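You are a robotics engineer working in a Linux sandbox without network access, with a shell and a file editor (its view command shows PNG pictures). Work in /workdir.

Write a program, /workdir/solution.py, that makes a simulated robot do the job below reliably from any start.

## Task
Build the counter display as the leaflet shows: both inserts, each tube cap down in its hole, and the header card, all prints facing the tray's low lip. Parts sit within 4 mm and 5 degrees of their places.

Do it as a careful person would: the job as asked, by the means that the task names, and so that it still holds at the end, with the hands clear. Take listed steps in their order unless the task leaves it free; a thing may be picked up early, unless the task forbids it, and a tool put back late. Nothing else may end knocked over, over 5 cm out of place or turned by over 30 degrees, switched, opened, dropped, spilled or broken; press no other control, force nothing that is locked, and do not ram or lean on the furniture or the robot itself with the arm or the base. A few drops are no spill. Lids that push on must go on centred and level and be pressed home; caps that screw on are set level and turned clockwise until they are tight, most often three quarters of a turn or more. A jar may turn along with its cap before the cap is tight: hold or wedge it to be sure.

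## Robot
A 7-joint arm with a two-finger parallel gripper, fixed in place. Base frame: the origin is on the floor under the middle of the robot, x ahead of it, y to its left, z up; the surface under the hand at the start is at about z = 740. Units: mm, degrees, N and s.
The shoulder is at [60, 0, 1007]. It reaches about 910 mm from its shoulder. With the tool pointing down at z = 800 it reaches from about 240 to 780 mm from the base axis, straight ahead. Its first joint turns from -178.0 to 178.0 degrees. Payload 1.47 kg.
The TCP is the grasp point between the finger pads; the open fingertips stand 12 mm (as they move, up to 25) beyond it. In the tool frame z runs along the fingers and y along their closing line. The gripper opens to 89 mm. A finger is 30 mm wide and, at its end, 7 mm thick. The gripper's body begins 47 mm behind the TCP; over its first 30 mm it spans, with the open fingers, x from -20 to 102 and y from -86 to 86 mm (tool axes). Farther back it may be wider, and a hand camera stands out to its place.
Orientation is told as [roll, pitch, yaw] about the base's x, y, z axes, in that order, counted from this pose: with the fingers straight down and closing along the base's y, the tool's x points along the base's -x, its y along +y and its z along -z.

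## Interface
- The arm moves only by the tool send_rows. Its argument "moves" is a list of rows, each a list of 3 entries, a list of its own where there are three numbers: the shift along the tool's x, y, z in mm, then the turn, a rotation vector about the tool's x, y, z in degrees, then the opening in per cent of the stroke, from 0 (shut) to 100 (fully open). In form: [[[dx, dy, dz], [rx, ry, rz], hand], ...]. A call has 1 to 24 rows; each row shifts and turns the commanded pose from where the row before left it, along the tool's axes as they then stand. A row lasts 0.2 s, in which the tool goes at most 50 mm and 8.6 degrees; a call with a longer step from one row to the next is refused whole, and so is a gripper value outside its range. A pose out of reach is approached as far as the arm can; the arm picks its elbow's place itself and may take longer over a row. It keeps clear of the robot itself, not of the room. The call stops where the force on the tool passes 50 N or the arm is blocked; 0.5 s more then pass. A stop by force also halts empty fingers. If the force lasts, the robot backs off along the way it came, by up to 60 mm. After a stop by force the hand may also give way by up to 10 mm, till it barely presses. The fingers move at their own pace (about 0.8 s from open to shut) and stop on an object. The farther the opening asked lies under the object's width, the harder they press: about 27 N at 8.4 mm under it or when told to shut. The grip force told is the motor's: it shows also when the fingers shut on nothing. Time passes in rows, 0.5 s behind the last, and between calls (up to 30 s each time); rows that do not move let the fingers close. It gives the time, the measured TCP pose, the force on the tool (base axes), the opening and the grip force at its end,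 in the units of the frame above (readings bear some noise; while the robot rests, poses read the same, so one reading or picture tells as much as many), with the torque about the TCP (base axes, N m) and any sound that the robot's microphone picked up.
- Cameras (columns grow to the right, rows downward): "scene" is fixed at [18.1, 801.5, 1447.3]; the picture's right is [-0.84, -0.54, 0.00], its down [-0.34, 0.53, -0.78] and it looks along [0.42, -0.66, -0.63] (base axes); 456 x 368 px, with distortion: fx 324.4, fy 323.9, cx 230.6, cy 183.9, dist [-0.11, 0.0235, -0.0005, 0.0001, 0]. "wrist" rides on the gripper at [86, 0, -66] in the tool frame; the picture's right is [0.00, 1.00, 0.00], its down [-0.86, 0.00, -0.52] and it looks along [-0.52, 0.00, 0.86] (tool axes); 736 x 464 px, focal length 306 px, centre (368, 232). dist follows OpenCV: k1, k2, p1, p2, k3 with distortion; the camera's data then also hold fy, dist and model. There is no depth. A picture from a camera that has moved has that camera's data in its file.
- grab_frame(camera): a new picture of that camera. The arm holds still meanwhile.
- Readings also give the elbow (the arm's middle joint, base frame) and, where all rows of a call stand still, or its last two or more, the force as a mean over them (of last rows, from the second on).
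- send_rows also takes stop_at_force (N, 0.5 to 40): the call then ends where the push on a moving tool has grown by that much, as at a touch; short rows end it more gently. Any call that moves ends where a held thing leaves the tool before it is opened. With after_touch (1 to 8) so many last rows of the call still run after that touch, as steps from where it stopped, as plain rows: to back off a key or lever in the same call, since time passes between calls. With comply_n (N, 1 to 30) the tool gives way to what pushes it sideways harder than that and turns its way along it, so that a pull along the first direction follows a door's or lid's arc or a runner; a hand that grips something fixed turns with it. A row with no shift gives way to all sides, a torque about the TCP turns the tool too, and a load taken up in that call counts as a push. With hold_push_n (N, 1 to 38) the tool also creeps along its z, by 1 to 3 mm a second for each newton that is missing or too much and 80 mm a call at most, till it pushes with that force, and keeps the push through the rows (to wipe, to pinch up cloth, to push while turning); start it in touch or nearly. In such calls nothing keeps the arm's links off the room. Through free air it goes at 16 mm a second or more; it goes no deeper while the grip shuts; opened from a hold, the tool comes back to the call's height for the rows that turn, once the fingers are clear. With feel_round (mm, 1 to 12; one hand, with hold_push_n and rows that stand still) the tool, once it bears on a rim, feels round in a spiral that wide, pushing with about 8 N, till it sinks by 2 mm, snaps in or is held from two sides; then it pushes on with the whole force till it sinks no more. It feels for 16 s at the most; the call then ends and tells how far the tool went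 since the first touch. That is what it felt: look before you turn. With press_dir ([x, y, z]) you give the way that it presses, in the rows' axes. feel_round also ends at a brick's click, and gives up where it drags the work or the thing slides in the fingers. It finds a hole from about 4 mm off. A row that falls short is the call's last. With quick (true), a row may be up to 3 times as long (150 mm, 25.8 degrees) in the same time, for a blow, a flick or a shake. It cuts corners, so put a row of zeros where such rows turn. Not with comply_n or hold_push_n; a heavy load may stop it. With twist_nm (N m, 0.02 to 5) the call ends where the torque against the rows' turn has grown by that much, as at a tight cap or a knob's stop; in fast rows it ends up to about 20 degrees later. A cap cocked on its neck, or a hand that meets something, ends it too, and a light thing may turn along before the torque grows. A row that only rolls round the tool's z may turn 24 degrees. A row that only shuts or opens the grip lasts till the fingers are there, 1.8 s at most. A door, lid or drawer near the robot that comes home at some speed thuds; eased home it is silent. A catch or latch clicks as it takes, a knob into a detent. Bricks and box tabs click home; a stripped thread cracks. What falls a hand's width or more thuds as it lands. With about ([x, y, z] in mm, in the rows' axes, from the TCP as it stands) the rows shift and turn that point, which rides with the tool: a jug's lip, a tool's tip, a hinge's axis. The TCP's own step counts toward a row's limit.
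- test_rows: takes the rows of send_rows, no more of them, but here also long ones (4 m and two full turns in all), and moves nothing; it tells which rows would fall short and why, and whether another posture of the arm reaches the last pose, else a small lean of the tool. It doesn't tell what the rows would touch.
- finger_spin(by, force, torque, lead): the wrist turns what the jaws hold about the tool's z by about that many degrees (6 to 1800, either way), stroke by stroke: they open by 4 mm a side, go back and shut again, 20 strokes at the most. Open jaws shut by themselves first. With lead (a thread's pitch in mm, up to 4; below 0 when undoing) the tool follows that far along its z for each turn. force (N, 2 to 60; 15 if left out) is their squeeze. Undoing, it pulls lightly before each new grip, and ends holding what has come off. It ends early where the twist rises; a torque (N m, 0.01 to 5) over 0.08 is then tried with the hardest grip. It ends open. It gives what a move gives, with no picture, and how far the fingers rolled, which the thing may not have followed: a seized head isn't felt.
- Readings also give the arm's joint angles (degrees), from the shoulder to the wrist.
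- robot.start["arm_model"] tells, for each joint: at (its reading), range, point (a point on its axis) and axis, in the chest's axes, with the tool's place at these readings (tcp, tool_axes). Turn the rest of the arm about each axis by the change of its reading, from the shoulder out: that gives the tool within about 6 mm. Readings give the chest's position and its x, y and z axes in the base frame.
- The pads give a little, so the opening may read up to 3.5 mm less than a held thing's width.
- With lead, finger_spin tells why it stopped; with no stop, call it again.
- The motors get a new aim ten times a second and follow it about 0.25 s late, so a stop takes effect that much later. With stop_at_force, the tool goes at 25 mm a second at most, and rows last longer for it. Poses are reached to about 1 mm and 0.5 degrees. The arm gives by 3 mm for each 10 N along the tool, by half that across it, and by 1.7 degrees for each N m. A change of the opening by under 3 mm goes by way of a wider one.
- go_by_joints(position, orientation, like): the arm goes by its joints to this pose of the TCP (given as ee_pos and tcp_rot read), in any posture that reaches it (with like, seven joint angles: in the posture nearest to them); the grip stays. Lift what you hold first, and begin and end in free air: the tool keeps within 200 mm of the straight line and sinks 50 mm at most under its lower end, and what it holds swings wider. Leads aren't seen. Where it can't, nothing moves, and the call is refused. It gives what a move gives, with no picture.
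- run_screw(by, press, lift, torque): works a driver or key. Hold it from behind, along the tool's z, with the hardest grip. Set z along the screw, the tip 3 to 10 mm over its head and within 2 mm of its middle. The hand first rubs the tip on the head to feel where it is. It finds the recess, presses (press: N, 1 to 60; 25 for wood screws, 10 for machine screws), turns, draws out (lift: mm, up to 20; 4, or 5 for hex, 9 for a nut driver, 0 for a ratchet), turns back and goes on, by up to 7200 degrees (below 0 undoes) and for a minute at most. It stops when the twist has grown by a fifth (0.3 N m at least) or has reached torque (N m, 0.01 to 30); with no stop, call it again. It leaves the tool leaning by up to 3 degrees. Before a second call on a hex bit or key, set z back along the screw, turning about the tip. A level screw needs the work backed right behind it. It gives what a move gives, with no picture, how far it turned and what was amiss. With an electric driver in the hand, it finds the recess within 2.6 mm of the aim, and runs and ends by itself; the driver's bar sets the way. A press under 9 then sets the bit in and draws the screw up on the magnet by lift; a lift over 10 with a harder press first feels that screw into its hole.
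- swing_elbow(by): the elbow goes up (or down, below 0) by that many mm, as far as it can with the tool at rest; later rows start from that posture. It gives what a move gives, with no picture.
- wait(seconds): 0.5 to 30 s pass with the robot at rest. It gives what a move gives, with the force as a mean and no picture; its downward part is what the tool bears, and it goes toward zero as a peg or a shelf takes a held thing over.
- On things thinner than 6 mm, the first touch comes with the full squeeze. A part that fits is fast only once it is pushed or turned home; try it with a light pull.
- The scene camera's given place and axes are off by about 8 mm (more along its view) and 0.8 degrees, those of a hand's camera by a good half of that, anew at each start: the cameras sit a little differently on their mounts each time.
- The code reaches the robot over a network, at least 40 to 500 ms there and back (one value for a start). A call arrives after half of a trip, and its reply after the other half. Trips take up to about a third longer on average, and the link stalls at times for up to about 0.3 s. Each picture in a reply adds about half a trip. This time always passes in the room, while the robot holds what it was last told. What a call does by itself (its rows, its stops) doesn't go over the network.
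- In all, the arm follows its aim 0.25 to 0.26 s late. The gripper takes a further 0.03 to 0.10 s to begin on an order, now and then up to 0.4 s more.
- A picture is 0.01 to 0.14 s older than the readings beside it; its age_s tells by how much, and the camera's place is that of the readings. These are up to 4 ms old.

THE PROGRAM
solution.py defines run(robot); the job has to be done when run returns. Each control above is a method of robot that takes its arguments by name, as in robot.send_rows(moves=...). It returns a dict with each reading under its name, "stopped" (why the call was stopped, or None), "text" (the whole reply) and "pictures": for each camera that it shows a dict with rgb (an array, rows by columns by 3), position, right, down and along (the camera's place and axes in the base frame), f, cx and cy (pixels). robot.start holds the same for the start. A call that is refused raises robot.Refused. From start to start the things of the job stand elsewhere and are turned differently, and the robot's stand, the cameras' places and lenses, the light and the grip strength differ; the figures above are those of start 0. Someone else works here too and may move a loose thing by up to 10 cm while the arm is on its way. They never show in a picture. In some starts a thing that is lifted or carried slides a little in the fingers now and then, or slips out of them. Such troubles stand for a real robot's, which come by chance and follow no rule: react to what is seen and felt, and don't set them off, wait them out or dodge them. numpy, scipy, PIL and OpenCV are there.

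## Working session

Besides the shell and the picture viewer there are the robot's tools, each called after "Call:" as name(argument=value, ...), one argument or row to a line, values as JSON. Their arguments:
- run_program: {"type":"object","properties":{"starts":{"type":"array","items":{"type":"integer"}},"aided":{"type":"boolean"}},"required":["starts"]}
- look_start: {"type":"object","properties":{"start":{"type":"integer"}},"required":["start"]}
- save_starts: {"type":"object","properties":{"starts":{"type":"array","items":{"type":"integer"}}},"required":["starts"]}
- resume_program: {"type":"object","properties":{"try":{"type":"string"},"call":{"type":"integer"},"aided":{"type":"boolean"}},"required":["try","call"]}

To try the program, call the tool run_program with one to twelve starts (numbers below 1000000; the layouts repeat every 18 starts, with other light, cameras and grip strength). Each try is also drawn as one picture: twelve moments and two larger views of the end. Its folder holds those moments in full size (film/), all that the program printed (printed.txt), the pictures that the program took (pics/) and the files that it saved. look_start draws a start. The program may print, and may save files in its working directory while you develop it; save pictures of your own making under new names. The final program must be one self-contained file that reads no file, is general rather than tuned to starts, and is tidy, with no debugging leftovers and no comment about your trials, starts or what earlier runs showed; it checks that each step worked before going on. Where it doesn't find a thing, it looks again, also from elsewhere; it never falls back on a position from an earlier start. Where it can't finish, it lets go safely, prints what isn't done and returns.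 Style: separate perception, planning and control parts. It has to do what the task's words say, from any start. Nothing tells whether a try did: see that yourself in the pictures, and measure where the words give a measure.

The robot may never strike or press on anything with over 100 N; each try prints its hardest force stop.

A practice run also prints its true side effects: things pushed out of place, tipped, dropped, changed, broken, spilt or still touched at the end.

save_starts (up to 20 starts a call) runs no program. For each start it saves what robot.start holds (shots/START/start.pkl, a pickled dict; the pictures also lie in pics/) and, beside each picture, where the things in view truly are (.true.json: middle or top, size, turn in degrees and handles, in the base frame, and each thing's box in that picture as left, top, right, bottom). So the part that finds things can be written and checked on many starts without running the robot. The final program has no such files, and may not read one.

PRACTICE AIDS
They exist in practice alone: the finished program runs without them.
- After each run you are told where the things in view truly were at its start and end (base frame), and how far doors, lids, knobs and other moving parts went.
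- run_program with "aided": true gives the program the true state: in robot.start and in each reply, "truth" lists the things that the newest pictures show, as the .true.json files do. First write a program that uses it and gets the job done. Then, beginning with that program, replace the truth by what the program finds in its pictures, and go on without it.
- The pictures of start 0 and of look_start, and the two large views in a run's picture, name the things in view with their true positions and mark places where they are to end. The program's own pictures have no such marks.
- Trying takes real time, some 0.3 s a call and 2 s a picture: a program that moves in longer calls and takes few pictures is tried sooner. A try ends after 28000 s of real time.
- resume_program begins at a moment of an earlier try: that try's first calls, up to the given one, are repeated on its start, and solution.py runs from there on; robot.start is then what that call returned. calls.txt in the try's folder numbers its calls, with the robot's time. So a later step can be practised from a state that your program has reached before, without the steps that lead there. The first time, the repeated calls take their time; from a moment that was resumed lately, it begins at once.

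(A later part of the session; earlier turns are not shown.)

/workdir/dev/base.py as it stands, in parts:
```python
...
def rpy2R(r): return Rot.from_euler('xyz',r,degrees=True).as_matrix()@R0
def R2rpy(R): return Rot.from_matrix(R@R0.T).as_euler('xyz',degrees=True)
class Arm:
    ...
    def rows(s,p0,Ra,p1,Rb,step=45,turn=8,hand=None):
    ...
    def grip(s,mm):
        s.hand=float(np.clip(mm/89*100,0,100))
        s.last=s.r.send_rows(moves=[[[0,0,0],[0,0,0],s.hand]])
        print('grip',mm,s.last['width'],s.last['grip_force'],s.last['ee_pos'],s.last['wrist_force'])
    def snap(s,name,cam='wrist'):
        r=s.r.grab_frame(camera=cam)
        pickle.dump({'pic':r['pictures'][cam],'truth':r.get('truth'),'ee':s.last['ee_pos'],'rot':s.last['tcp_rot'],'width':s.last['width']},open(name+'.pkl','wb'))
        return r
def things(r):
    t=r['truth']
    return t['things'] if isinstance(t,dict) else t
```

View /workdir/view/a.png

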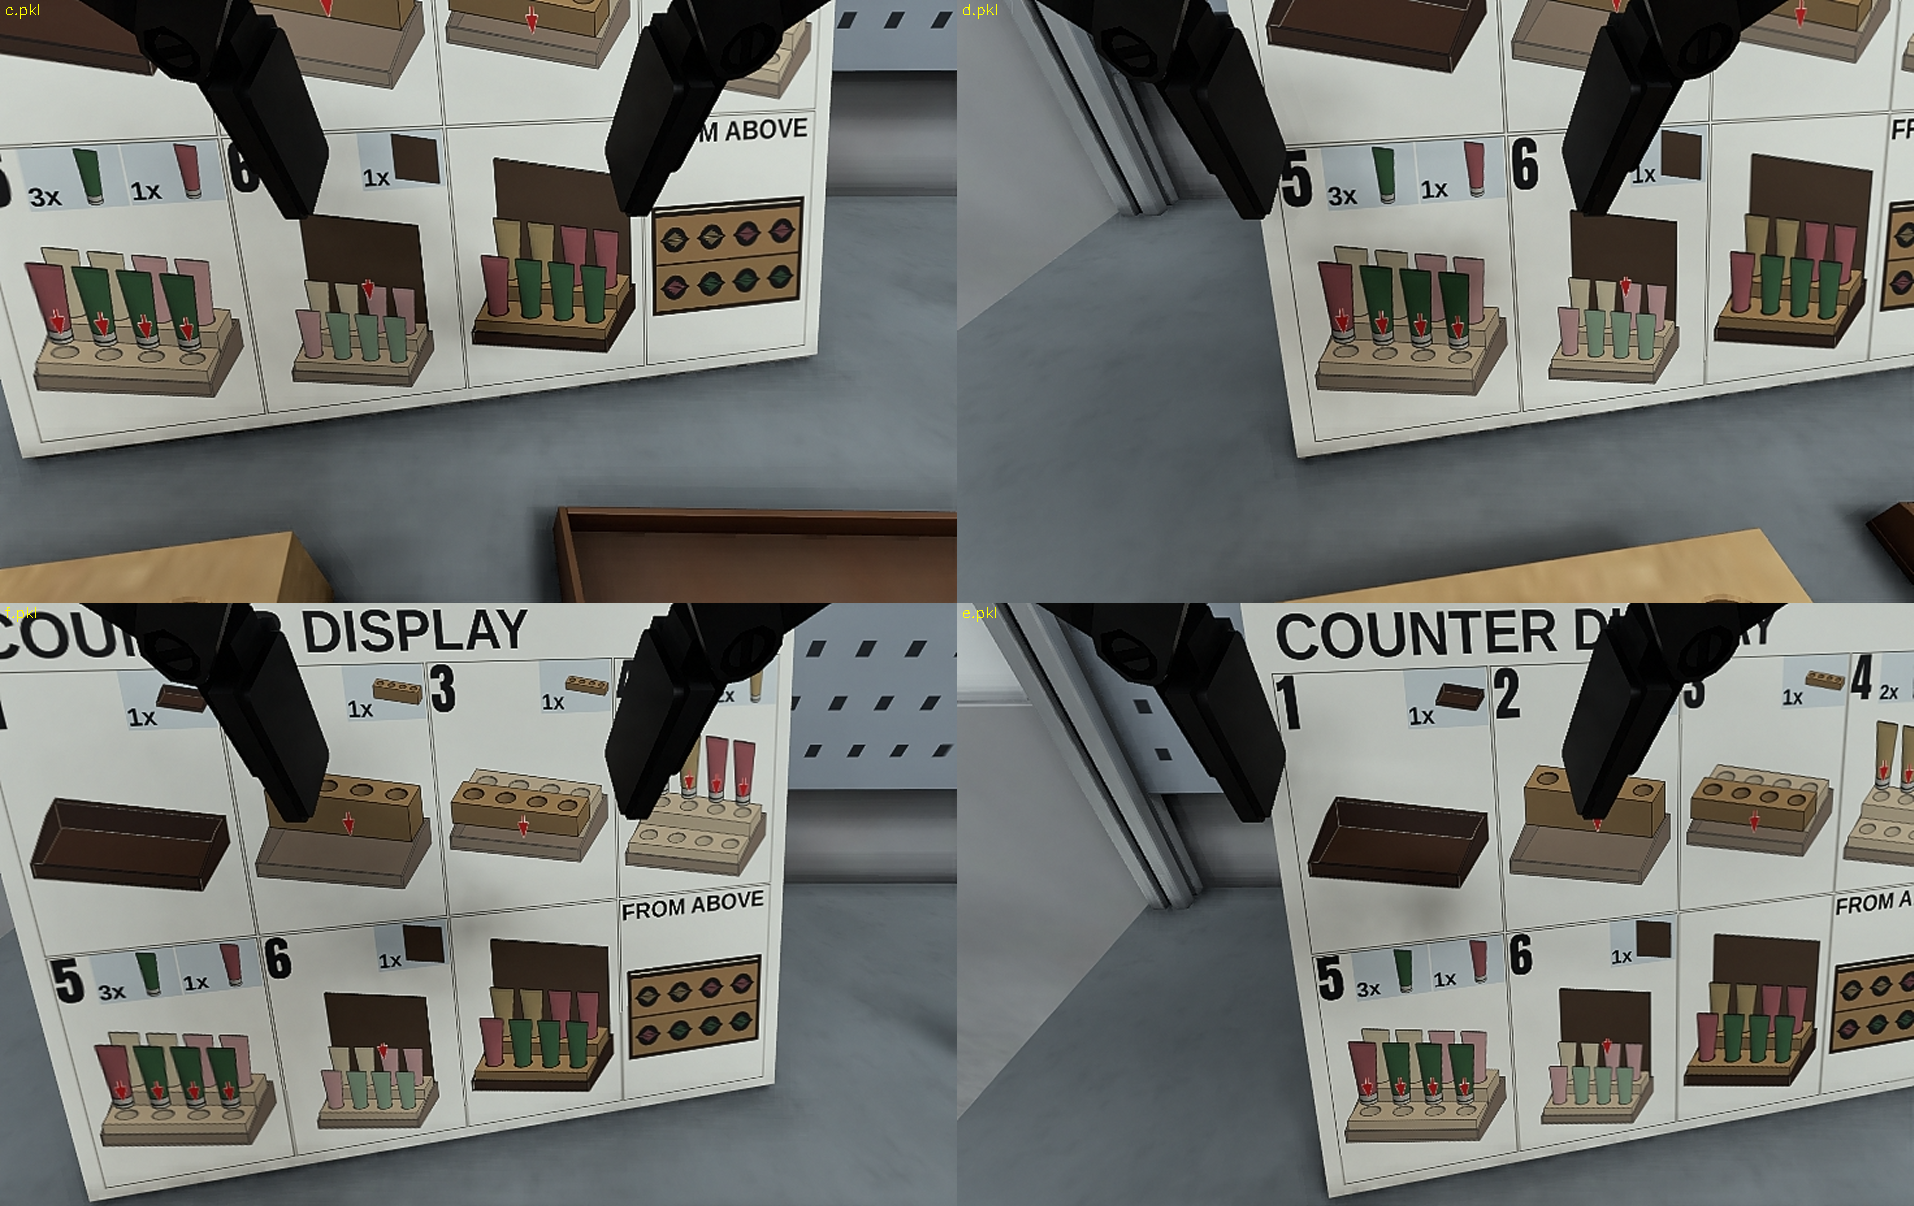

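View /workdir/view/b.png

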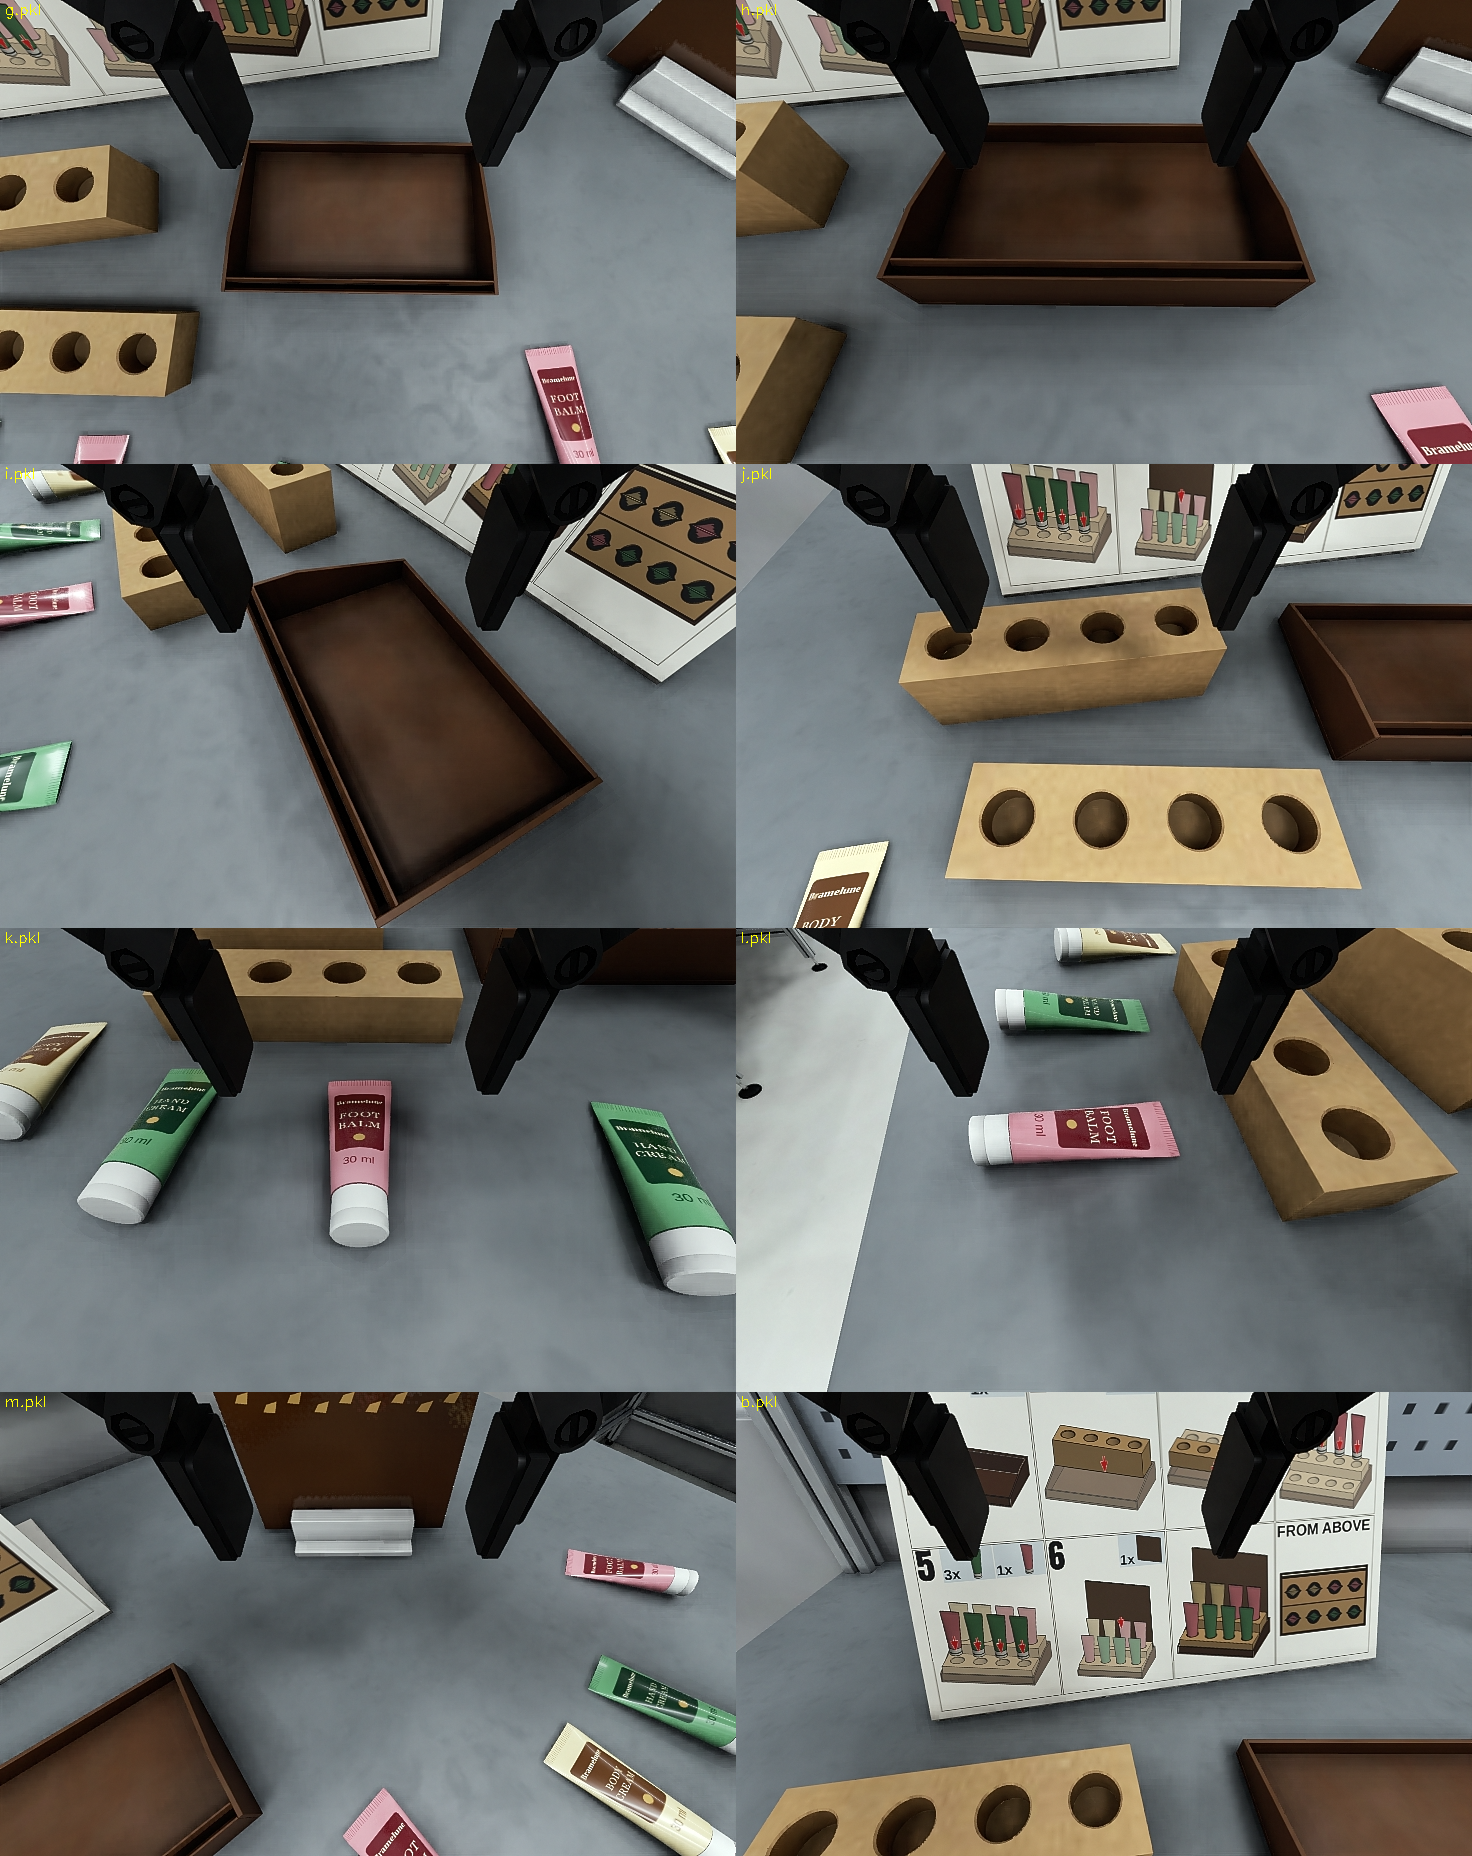

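```bash
cd /workdir; cat > dev/leaf.py <<'E'
import cv2,numpy as np,pickle,json
def proj(p,P):
    P=np.asarray(P,float)-p['position']; x=P@p['right'];y=P@p['down'];z=P@p['along'];x=x/z;y=y/z
    if 'dist' in p:
        k1,k2,p1,p2,k3=p['dist'];r=x*x+y*y;s=1+k1*r+k2*r*r+k3*r**3
        x,y=x*s+2*p1*x*y+p2*(r+2*x*x),y*s+p1*(r+2*y*y)+2*p2*x*y
    return np.stack([p['cx']+p['f']*x,p['cy']+p.get('fy',p['f'])*y],-1)
ims=[]
for i in range(18):
    d=pickle.load(open(f'shots/{i}/start.pkl','rb'))
    T=json.load(open(f'shots/{i}/pics/000_scene.true.json'))['things']
    p=d['pictures']['wrist']
    tu=np.array([t['centre'] for t in T if 'tube' in t['name']])
    x0=tu[:,0].min()+370; y0=tu[:,1].mean()+170
    u,v=np.meshgrid(np.linspace(330,-330,420),np.linspace(330,-80,260))
    out=[]
    for c in ('wrist','scene'):
        p=d['pictures'][c]
        P=np.stack([x0+v*np.cos(np.radians(55)),y0+u,740+v*np.sin(np.radians(55))],-1)
        m=proj(p,P).astype(np.float32)
        out.append(cv2.remap(p['rgb'][:,:,::-1],m[...,0],m[...,1],cv2.INTER_CUBIC))
    ims.append(out[0] if i not in (3,5,14,15,16,17,1) else out[1])
ims+= [ims[0]*0]*2
cv2.imwrite('view/a.png',np.vstack([np.hstack(ims[i:i+4]) for i in range(0,20,4)]))
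E
python3 dev/leaf.py
cat > dev/fk0.py <<'E'
import numpy as np,pickle
def dh(a,al,d,th):
    ca,sa,c,s=np.cos(al),np.sin(al),np.cos(th),np.sin(th)
    return np.array([[c,-s,0,a],[s*ca,c*ca,-sa,-sa*d],[s*sa,c*sa,ca,ca*d],[0,0,0,1]])
h=np.pi/2
DH=[(0,0,0),(0,-h,0),(0,h,293),(52.5,h,0),(77.5,h,342.5),(0,h,0),(76,-h,247)]
np.set_printoptions(precision=2,suppress=True)
for i in range(18):
    d=pickle.load(open(f'shots/{i}/start.pkl','rb'));m=d['arm_model']
    T=np.eye(4);T[:3,3]=[60,0,0]; fr=[]
    for (a,al,dd),q in zip(DH,np.radians(m['at'])):
        T=T@dh(a,al,dd,q); fr.append(T)
    print(i,T[:3,3]-m['tcp'],T[:3,3]+[0,0,1007]-d['ee_pos'],T[:3,0],m['tool_axes'][0], max(np.abs(f[:3,2]-a).max() for f,a in zip(fr,m['axis'])).round(4))
E
python3 dev/fk0.py
```

```text
0 [   3.73 -315.92  340.11] [   3.93 -315.92  340.21] [-0.52  0.76 -0.39] [-1.0, -0.0004, -0.0001] 1.2561
1 [  6.04  11.29 482.48] [  6.14  11.19 482.48] [-0.83  0.22 -0.52] [-1.0, -0.0003, 0.0] 1.5891
2 [  34.14 -127.9   418.22] [  34.24 -128.    418.12] [-0.73  0.45 -0.52] [-1.0, -0.0004, -0.0001] 1.4131
3 [  5.7   33.53 474.07] [  5.8   33.53 473.97] [-0.98  0.08 -0.17] [-1.0, 0.0, -0.0001] 1.96
4 [ 10.47  29.9  295.2 ] [ 10.67  29.9  295.1 ] [-0.98  0.06 -0.2 ] [-1.0, -0.0004, -0.0001] 1.8828
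5 [ 34.75  40.71 463.76] [ 34.75  40.51 463.76] [-0.61 -0.24 -0.76] [-1.0, -0.0004, -0.0005] 1.8568
6 [  34.37 -272.15  363.98] [  34.37 -272.05  363.98] [-0.6   0.69 -0.4 ] [-1.0, -0.0001, 0.0005] 1.267
7 [ 23.27  24.67 102.4 ] [ 23.47  24.67 102.3 ] [-0.99  0.01 -0.16] [-1.0, -0.0003, 0.0] 1.4559
8 [ -9.1  -14.09 391.64] [ -8.9  -14.29 391.64] [-0.91  0.16 -0.39] [-1.0, -0.0004, -0.0001] 1.7302
9 [  8.66  39.83 103.39] [  8.86  39.73 103.49] [-1.    0.01 -0.05] [-1.0, -0.0005, 0.0] 1.9544
10 [ 37.91  55.77 197.34] [ 38.01  55.47 197.34] [-0.97  0.04 -0.23] [-1.0, -0.0004, 0.0] 1.6567
11 [ 31.15  27.86 234.88] [ 31.25  27.66 234.98] [-0.93  0.06 -0.37] [-1.0, -0.0005, -0.0001] 1.503
12 [ 39.88   4.25 328.53] [ 39.88   4.05 328.53] [-0.84  0.16 -0.51] [-1.0, -0.0003, -0.0003] 1.5935
13 [  20.99 -148.46  531.15] [  21.09 -148.76  531.25] [-0.42  0.36 -0.83] [-1.0, -0.0002, -0.0001] 1.8875
14 [ -1.38 -13.88 429.58] [ -1.18 -13.88 429.48] [-0.97  0.12 -0.23] [-1.0, -0.0004, 0.0] 1.9188
15 [ 69.77 -35.82 287.11] [ 69.47 -36.32 287.11] [-0.86 -0.07 -0.5 ] [-1.0, -0.0005, -0.0001] 1.7808
16 [ 37.26  14.62 431.01] [ 37.16  14.62 430.81] [-0.7  -0.21 -0.69] [-1.0, 0.0, 0.0001] 1.765
17 [  8.23  42.81 533.33] [  8.33  42.61 533.43] [-0.5  -0.26 -0.83] [-1.0, -0.0003, 0.0] 1.8688
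```

View /workdir/view/a.png

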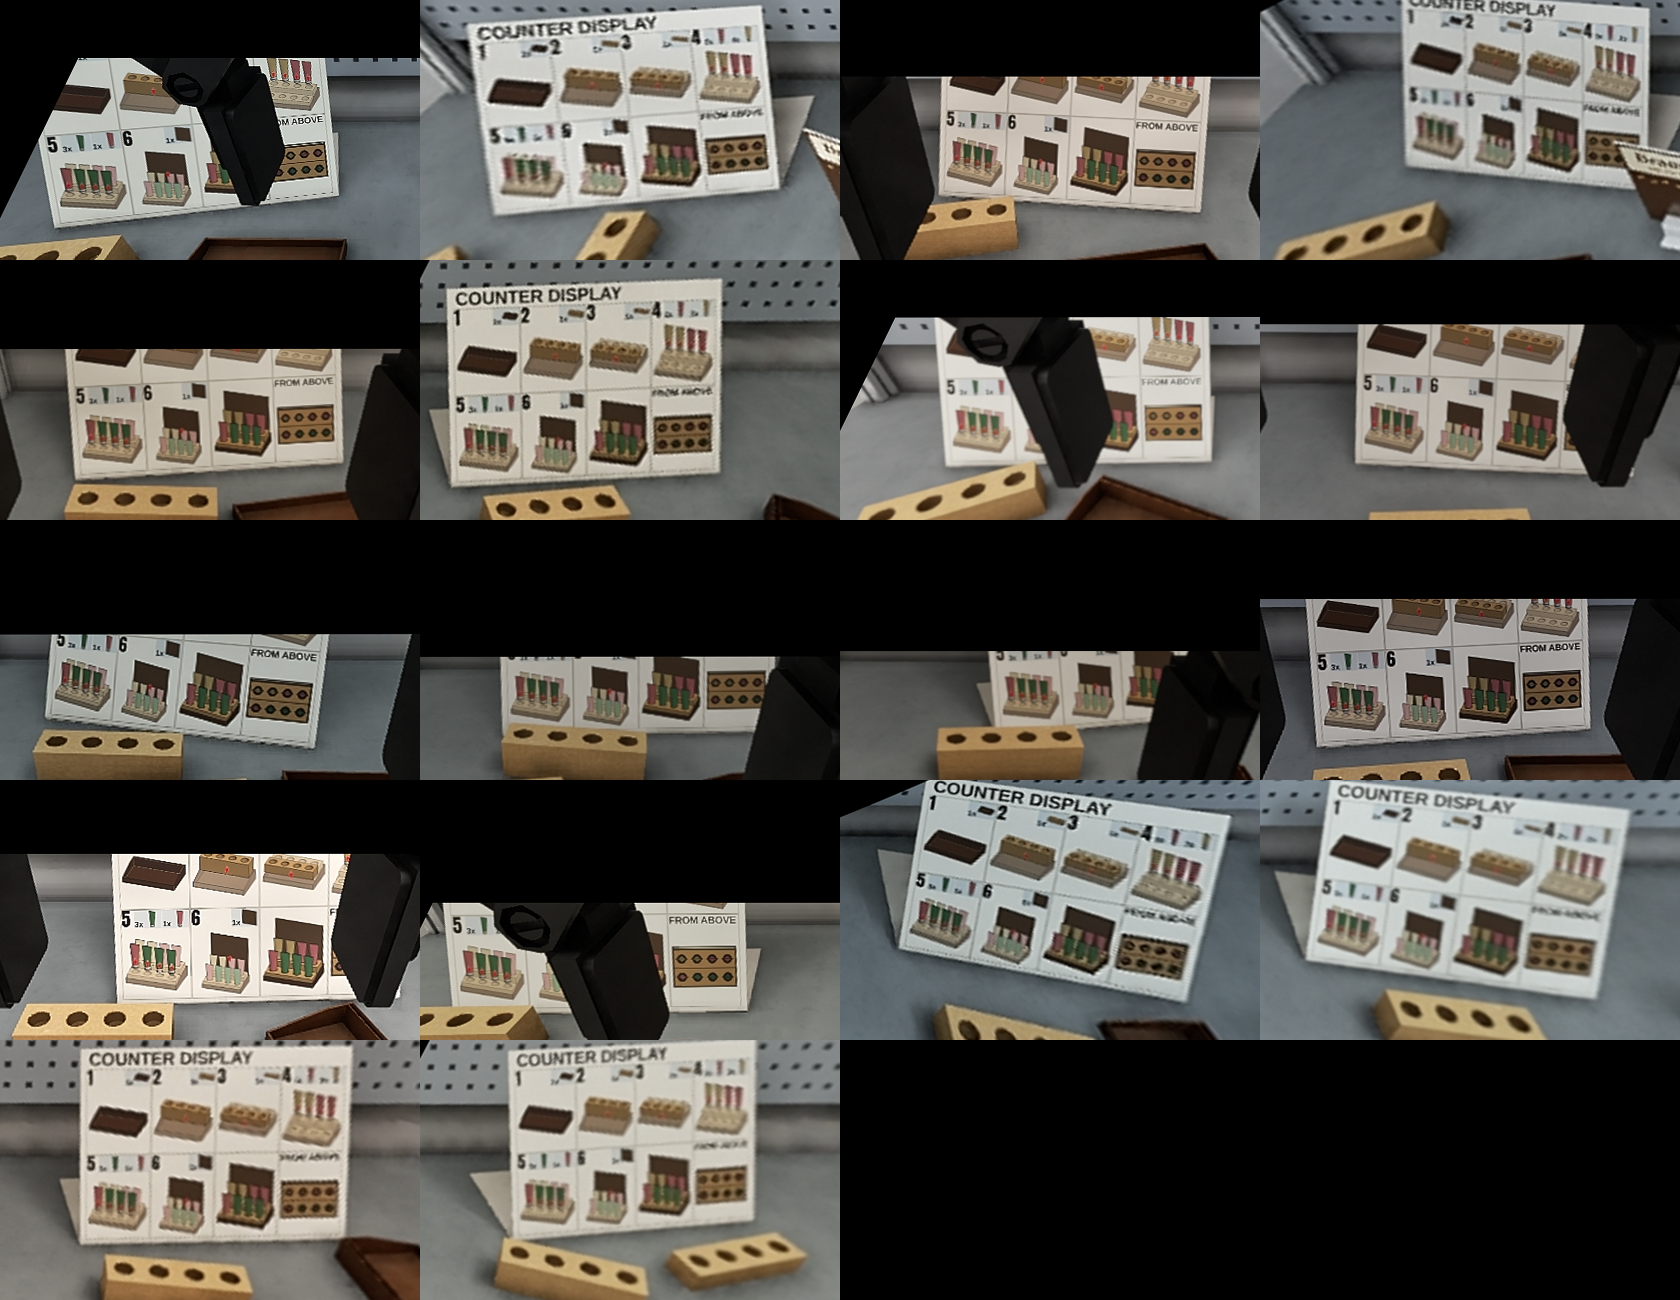

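```bash
cd /workdir; cat > dev/fk0.py <<'E'
import numpy as np,pickle
from scipy.spatial.transform import Rotation as Rot
np.set_printoptions(precision=3,suppress=True)
def fk(m,q):
    T=np.eye(4); out=[]
    for i in range(7):
        p=np.array(m['point'][i]);a=np.array(m['axis'][i]);a/=np.linalg.norm(a)
        out.append((T[:3,:3]@p+T[:3,3],T[:3,:3]@a))
        R=Rot.from_rotvec(a*np.radians(q[i]-m['at'][i])).as_matrix()
        E=np.eye(4);E[:3,:3]=R;E[:3,3]=p-R@p;T=T@E
    return out,T[:3,:3]@m['tcp']+T[:3,3],T[:3,:3]@np.array(m['tool_axes']).T
for i in (0,5,9):
    d=pickle.load(open(f'shots/{i}/start.pkl','rb'));m=d['arm_model']
    o,p,R=fk(m,np.zeros(7))
    for a in o: print(a)
    print(p,R)
E
python3 dev/fk0.py
```

```text
(array([60.,  0.,  0.]), array([0., 0., 1.]))
(array([60.,  0.,  0.]), array([0., 1., 0.]))
(array([ 60.024,  -0.012, 292.997]), array([0., 0., 1.]))
(array([112.54 ,  -0.046, 292.996]), array([ 0.,  1., -0.]))
(array([ 35.127,   0.081, 635.504]), array([0., 0., 1.]))
(array([ 35.127,   0.081, 635.504]), array([ 0.,  1., -0.]))
(array([-40.791,   0.052, 732.521]), array([0., 0., 1.]))
[-40.785   0.085 882.321] [[-1. -0.  0.]
 [ 0. -1.  0.]
 [ 0.  0.  1.]]
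(array([60.,  0.,  0.]), array([0., 0., 1.]))
(array([60.,  0.,  0.]), array([0., 1., 0.]))
(array([ 59.968,   0.004, 293.034]), array([0., 0., 1.]))
(array([112.54 ,  -0.042, 292.984]), array([-0.,  1., -0.]))
(array([ 35.049,  -0.016, 635.442]), array([-0., -0.,  1.]))
(array([ 35.049,  -0.016, 635.442]), array([-0.,  1., -0.]))
(array([-40.966,  -0.022, 732.467]), array([-0., -0.,  1.]))
[-40.95    0.007 882.167] [[-1.  0. -0.]
 [-0. -1. -0.]
 [-0. -0.  1.]]
(array([60.,  0.,  0.]), array([0., 0., 1.]))
(array([60.,  0.,  0.]), array([-0.,  1.,  0.]))
(array([ 60.034,  -0.038, 292.993]), array([0., 0., 1.]))
(array([112.493,  -0.013, 293.002]), array([-0.,  1.,  0.]))
(array([ 34.962,   0.023, 635.562]), array([ 0., -0.,  1.]))
(array([ 34.962,   0.023, 635.562]), array([-0.,  1.,  0.]))
(array([-40.969,  -0.066, 732.576]), array([ 0., -0.,  1.]))
[-40.957  -0.059 882.376] [[-1. -0.  0.]
 [ 0. -1. -0.]
 [ 0. -0.  1.]]
```

```bash
cd /workdir; cat > dev/kin.py <<'E'
AX=np.array([[0,0,1],[0,1,0],[0,0,1],[0,1,0],[0,0,1],[0,1,0],[0,0,1]],float)
PT=np.array([[60,0,0],[60,0,0],[60,0,293],[112.5,0,293],[35,0,635.5],[35,0,635.5],[-41,0,732.5]])+[0,0,1007.]
TCP0=np.array([-41,0,882.3+1007]); RT0=np.diag([-1.,-1,1])
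def fk(q):
    R=np.eye(3);t=np.zeros(3);P=[];A=[]
    for i in range(7):
        P.append(R@PT[i]+t);A.append(R@AX[i])
        c,s=np.cos(np.radians(q[i])),np.sin(np.radians(q[i]))
        E=np.array([[c,-s,0],[s,c,0],[0,0,1]]) if i%2==0 else np.array([[c,0,s],[0,1,0],[-s,0,c]])
        t=R@(PT[i]-E@PT[i])+t;R=R@E
    return R@TCP0+t,R@RT0,np.array(P),np.array(A)
def ik(p,R,q0,it=60):
    q=np.array(q0,float)
    for k in range(it):
        p1,R1,P,A=fk(q)
        e=np.r_[(p-p1)/300,Rot.from_matrix(R@R1.T).as_rotvec()]
        J=np.vstack([np.cross(A,p1-P).T/300,A.T])
        J=np.vstack([J,[0,0,1,0,0,0,0]]);e=np.r_[e,-np.radians(q[2])]
        if np.abs(e).max()<1e-5: break
        d=np.linalg.solve(J.T@J+1e-4*np.eye(7),J.T@e)
        q+=np.degrees(d*min(1,0.4/np.abs(d).max()))
    return q,np.abs(e).max()<1e-3
E
cat dev/base.py dev/kin.py > solution.py; cat >> solution.py <<'E'
class Arm2(Arm):
    def __init__(s,r):
        super().__init__(r); s.cp=s.p; s.cR=s.R; s.log=[]
    def rep(s,tag):
        e=s.p-s.cp; er=Rot.from_matrix(s.R@s.cR.T).as_rotvec(degrees=True)
        q=s.last['joint angles']; f=fk(q)
        print(tag,'t',s.last['time_s'],np.round(s.cp),'err',np.round(e,1),np.round(er,2),'fkerr',np.round(f[0]-s.p,1),np.round(Rot.from_matrix(f[1]@s.R.T).as_rotvec(degrees=True),2),s.last['stopped'],'q',q)
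        s.log.append((tag,s.cp,s.cR,s.p,s.R,q))
    def go(s,p,R,**kw):
        p=np.array(p,float); rows=s.rows(s.cp,s.cR,p,R,kw.pop('step',45))
        for i in range(0,len(rows),24): s.last=s.r.send_rows(moves=rows[i:i+24],**kw)
        s.cp,s.cR=p,R; s.rep('go')
    def still(s,n=2):
        s.last=s.r.send_rows(moves=[[[0,0,0],[0,0,0],s.hand]]*n); s.rep('  still')
    def joints(s,p,R,like):
        p=np.array(p,float)
        s.last=s.r.go_by_joints(position=p.tolist(),orientation=R2rpy(R).tolist(),like=list(like))
        s.cp,s.cR=p,R; s.rep('joints')
def run(robot):
    a=Arm2(robot)
    T=things(robot.start)
    g=lambda n:[t for t in T if n in t['name']][0]
    p=np.array([420,100,1080.]);R=rpy2R([0,0,180])
    q,ok=ik(p,R,[10,0,0,100,0,80,0]);print(q,ok)
    a.joints(p,R,q); print(a.last['text']); a.still(); a.snap('s0')
    k=1
    for p,r in [([420,350,1000],[0,0,180]),([420,350,900],[0,0,180]),([420,350,900],[0,0,90]),([420,350,900],[0,0,-90]),([470,380,860],[0,0,180]),([470,380,860],[0,0,90]),([470,380,860],[0,0,-90]),([470,380,880],[0,-20,180]),
        ([526,145,900],[0,0,180]),([526,145,850],[0,0,90]),([526,145,850],[0,0,-90]),([526,145,820],[0,0,180]),([521,145,820],[0,0,180]),([521,146,820],[0,0,180]),([521,146,818],[0,0,180]),([370,-8,850],[0,0,180]),([370,-8,800],[0,20,180]),([370,-8,800],[0,0,90]),([370,-8,800],[0,0,-90]),([330,-200,900],[0,0,180]),([330,-200,1050],[0,0,180]),([600,-160,1050],[0,0,140]),([600,-160,1030],[0,0,230])]:
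        a.go(p,rpy2R(r)); a.still(); 
        if k<4: a.still(3); a.last=robot.wait(seconds=1); a.rep('  wait')
        a.snap('s%d'%k); k+=1
    for w in (70,55,40,28,15,3,0):
        a.grip(w); a.snap('w%d'%w)
    a.snap('scene','scene')
    pickle.dump(a.log,open('log.pkl','wb'))
E
```

```text
(no output)
```

Call:
run_program(
  starts=[0],
  aided=true,
)

```text
start 0: the program ran to its end; ended at 80 s after 93 calls; force stops 0; side effects: none; picture: runs/004_start0/film.png
truly, at the start (base frame, mm): display tray middle [526.0, 145.0, 759.0], turned 89.0 degrees; tall display insert middle [532.0, 418.0, 767.0], turned 97.0 degrees; low display insert middle [425.0, 373.0, 756.0], turned -92.0 degrees; header card middle [622.0, -160.0, 848.0], turned -130.0 degrees; body cream travel tube middle [368.0, 531.0, 748.0], turned -82.0 degrees; body cream travel tube middle [312.0, -141.0, 748.0], turned -85.0 degrees; foot balm travel tube middle [309.0, 340.0, 748.0], turned -90.0 degrees; foot balm travel tube middle [406.0, -322.0, 748.0], turned -64.0 degrees; foot balm travel tube middle [370.0, -8.0, 748.0], turned -85.0 degrees; hand cream travel tube middle [321.0, 442.0, 748.0], turned -92.0 degrees; hand cream travel tube middle [323.0, -220.0, 748.0], turned -78.0 degrees; hand cream travel tube middle [288.0, 200.0, 748.0], turned -103.0 degrees; slotted block middle [624.0, -162.0, 757.0], turned -130.0 degrees
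truly, at the end (base frame, mm): display tray middle [526.0, 145.0, 759.0], turned 89.0 degrees; tall display insert middle [532.0, 418.0, 767.0], turned 97.0 degrees; low display insert middle [425.0, 373.0, 756.0], turned -92.0 degrees; header card middle [622.0, -160.0, 848.0], turned -130.0 degrees; body cream travel tube middle [368.0, 531.0, 748.0], turned -82.0 degrees; foot balm travel tube middle [309.0, 340.0, 748.0], turned -90.0 degrees; foot balm travel tube middle [406.0, -322.0, 748.0], turned -64.0 degrees; hand cream travel tube middle [321.0, 442.0, 748.0], turned -92.0 degrees; hand cream travel tube middle [323.0, -220.0, 748.0], turned -78.0 degrees; hand cream travel tube middle [288.0, 200.0, 748.0], turned -103.0 degrees; display leaflet middle [749.0, 293.0, 873.0], turned -81.0 degrees
8. 800.] err [ 57.7 363.5  47.3] [-16.43  15.2  -86.16] fkerr [0.  0.2 0.5] [ 0.01 -0.07  0.06] None q [88.3, 96.8, -111.0, 91.6, 94.6, 131.2, 175.2]
  still t 58.8 [370.  -8. 800.] err [ 57.8 363.5  47.3] [-16.43  15.2  -86.16] fkerr [-0.1  0.2  0.5] [ 0.01 -0.07  0.06] None q [88.3, 96.8, -111.0, 91.6, 94.6, 131.2, 175.2]
go t 59.8 [370.  -8. 800.] err [ 57.7 363.5  47.3] [15.4  16.65 91.79] fkerr [-0.2  0.2 -0.1] [0.01 0.03 0.05] None q [88.3, 96.8, -110.9, 91.6, 94.6, 131.2, 175.2]
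  still t 60.8 [370.  -8. 800.] err [ 57.7 363.5  47.3] [15.4  16.65 91.79] fkerr [0.  0.2 0.5] [ 0.01 -0.07  0.06] None q [88.3, 96.8, -111.0, 91.6, 94.6, 131.2, 175.2]
go t 61.8 [ 330. -200.  900.] err [ 97.7 555.5 -52.7] [ -31.21   -1.22 -174.42] fkerr [0.  0.2 0.5] [ 0.01 -0.07  0.06] None q [88.3, 96.8, -111.0, 91.6, 94.6, 131.2, 175.2]
  still t 62.8 [ 330. -200.  900.] err [ 97.7 555.5 -52.7] [ -31.21   -1.22 -174.42] fkerr [0.  0.2 0.5] [ 0.01 -0.07  0.06] None q [88.3, 96.8, -111.0, 91.6, 94.6, 131.2, 175.2]
go t 63.7 [ 330. -200. 1050.] err [ 106.   556.6 -176.9] [ -31.15   -1.17 -174.05] fkerr [-0.4  0.2 -0.1] [-0.04  0.09  0.02] None q [86.4, 92.2, -110.7, 87.8, 91.2, 130.9, 175.3]
  still t 64.8 [ 330. -200. 1050.] err [ 106.   556.6 -177. ] [ -31.15   -1.17 -174.05] fkerr [-0.2  0.4 -0.1] [-0.05 -0.01  0.06] None q [86.4, 92.3, -110.8, 87.8, 91.3, 130.9, 175.3]
go t 65.7 [ 600. -160. 1050.] err [-167.   516.2 -177. ] [ -24.75    7.97 -134.99] fkerr [ 0.1 -0.3 -0.2] [-0.11  0.07 -0.02] None q [86.9, 92.4, -110.8, 88.5, 91.0, 131.0, 175.1]
  still t 66.8 [ 600. -160. 1050.] err [-166.9  516.2 -177. ] [ -24.75    7.97 -134.99] fkerr [-0.  -0.1  0.5] [-0.01  0.06 -0.02] None q [86.9, 92.3, -110.8, 88.5, 91.0, 131.0, 175.1]
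go t 69.9 [ 600. -160. 1030.] err [-172.7  514.5 -176. ] [ -24.91    7.86 -134.97] fkerr [ 0.2 -0.2 -0. ] [-0.07 -0.02 -0.04] None q [88.1, 96.0, -111.2, 91.2, 93.6, 131.5, 84.7]
  still t 70.9 [ 600. -160. 1030.] err [-172.8  514.7 -176.2] [ -24.96    7.77 -135.08] fkerr [ 0.3 -0.4  0.2] [-0.   -0.01 -0.04] None q [88.1, 96.0, -111.2, 91.2, 93.6, 131.5, 84.8]
grip 70 70.0 0.0 [427.2, 354.7, 853.8] [0.4, -0.1, 0.7]
grip 55 54.8 0.1 [427.2, 354.7, 853.8] [-1.1, -0.1, 0.4]
grip 40 40.1 0.0 [427.2, 354.7, 853.8] [-0.5, 0.3, -0.2]
grip 28 28.1 0.0 [427.2, 354.7, 853.8] [-0.5, -0.5, 0.1]
grip 15 14.9 0.0 [427.2, 354.7, 853.8] [-0.3, 0.0, -0.4]
grip 3 3.9 0.1 [427.2, 354.7, 853.8] [0.1, 0.6, -0.2]
grip 0 0.1 22.1 [427.2, 354.7, 853.8] [0.2, -0.9, 0.4]
```

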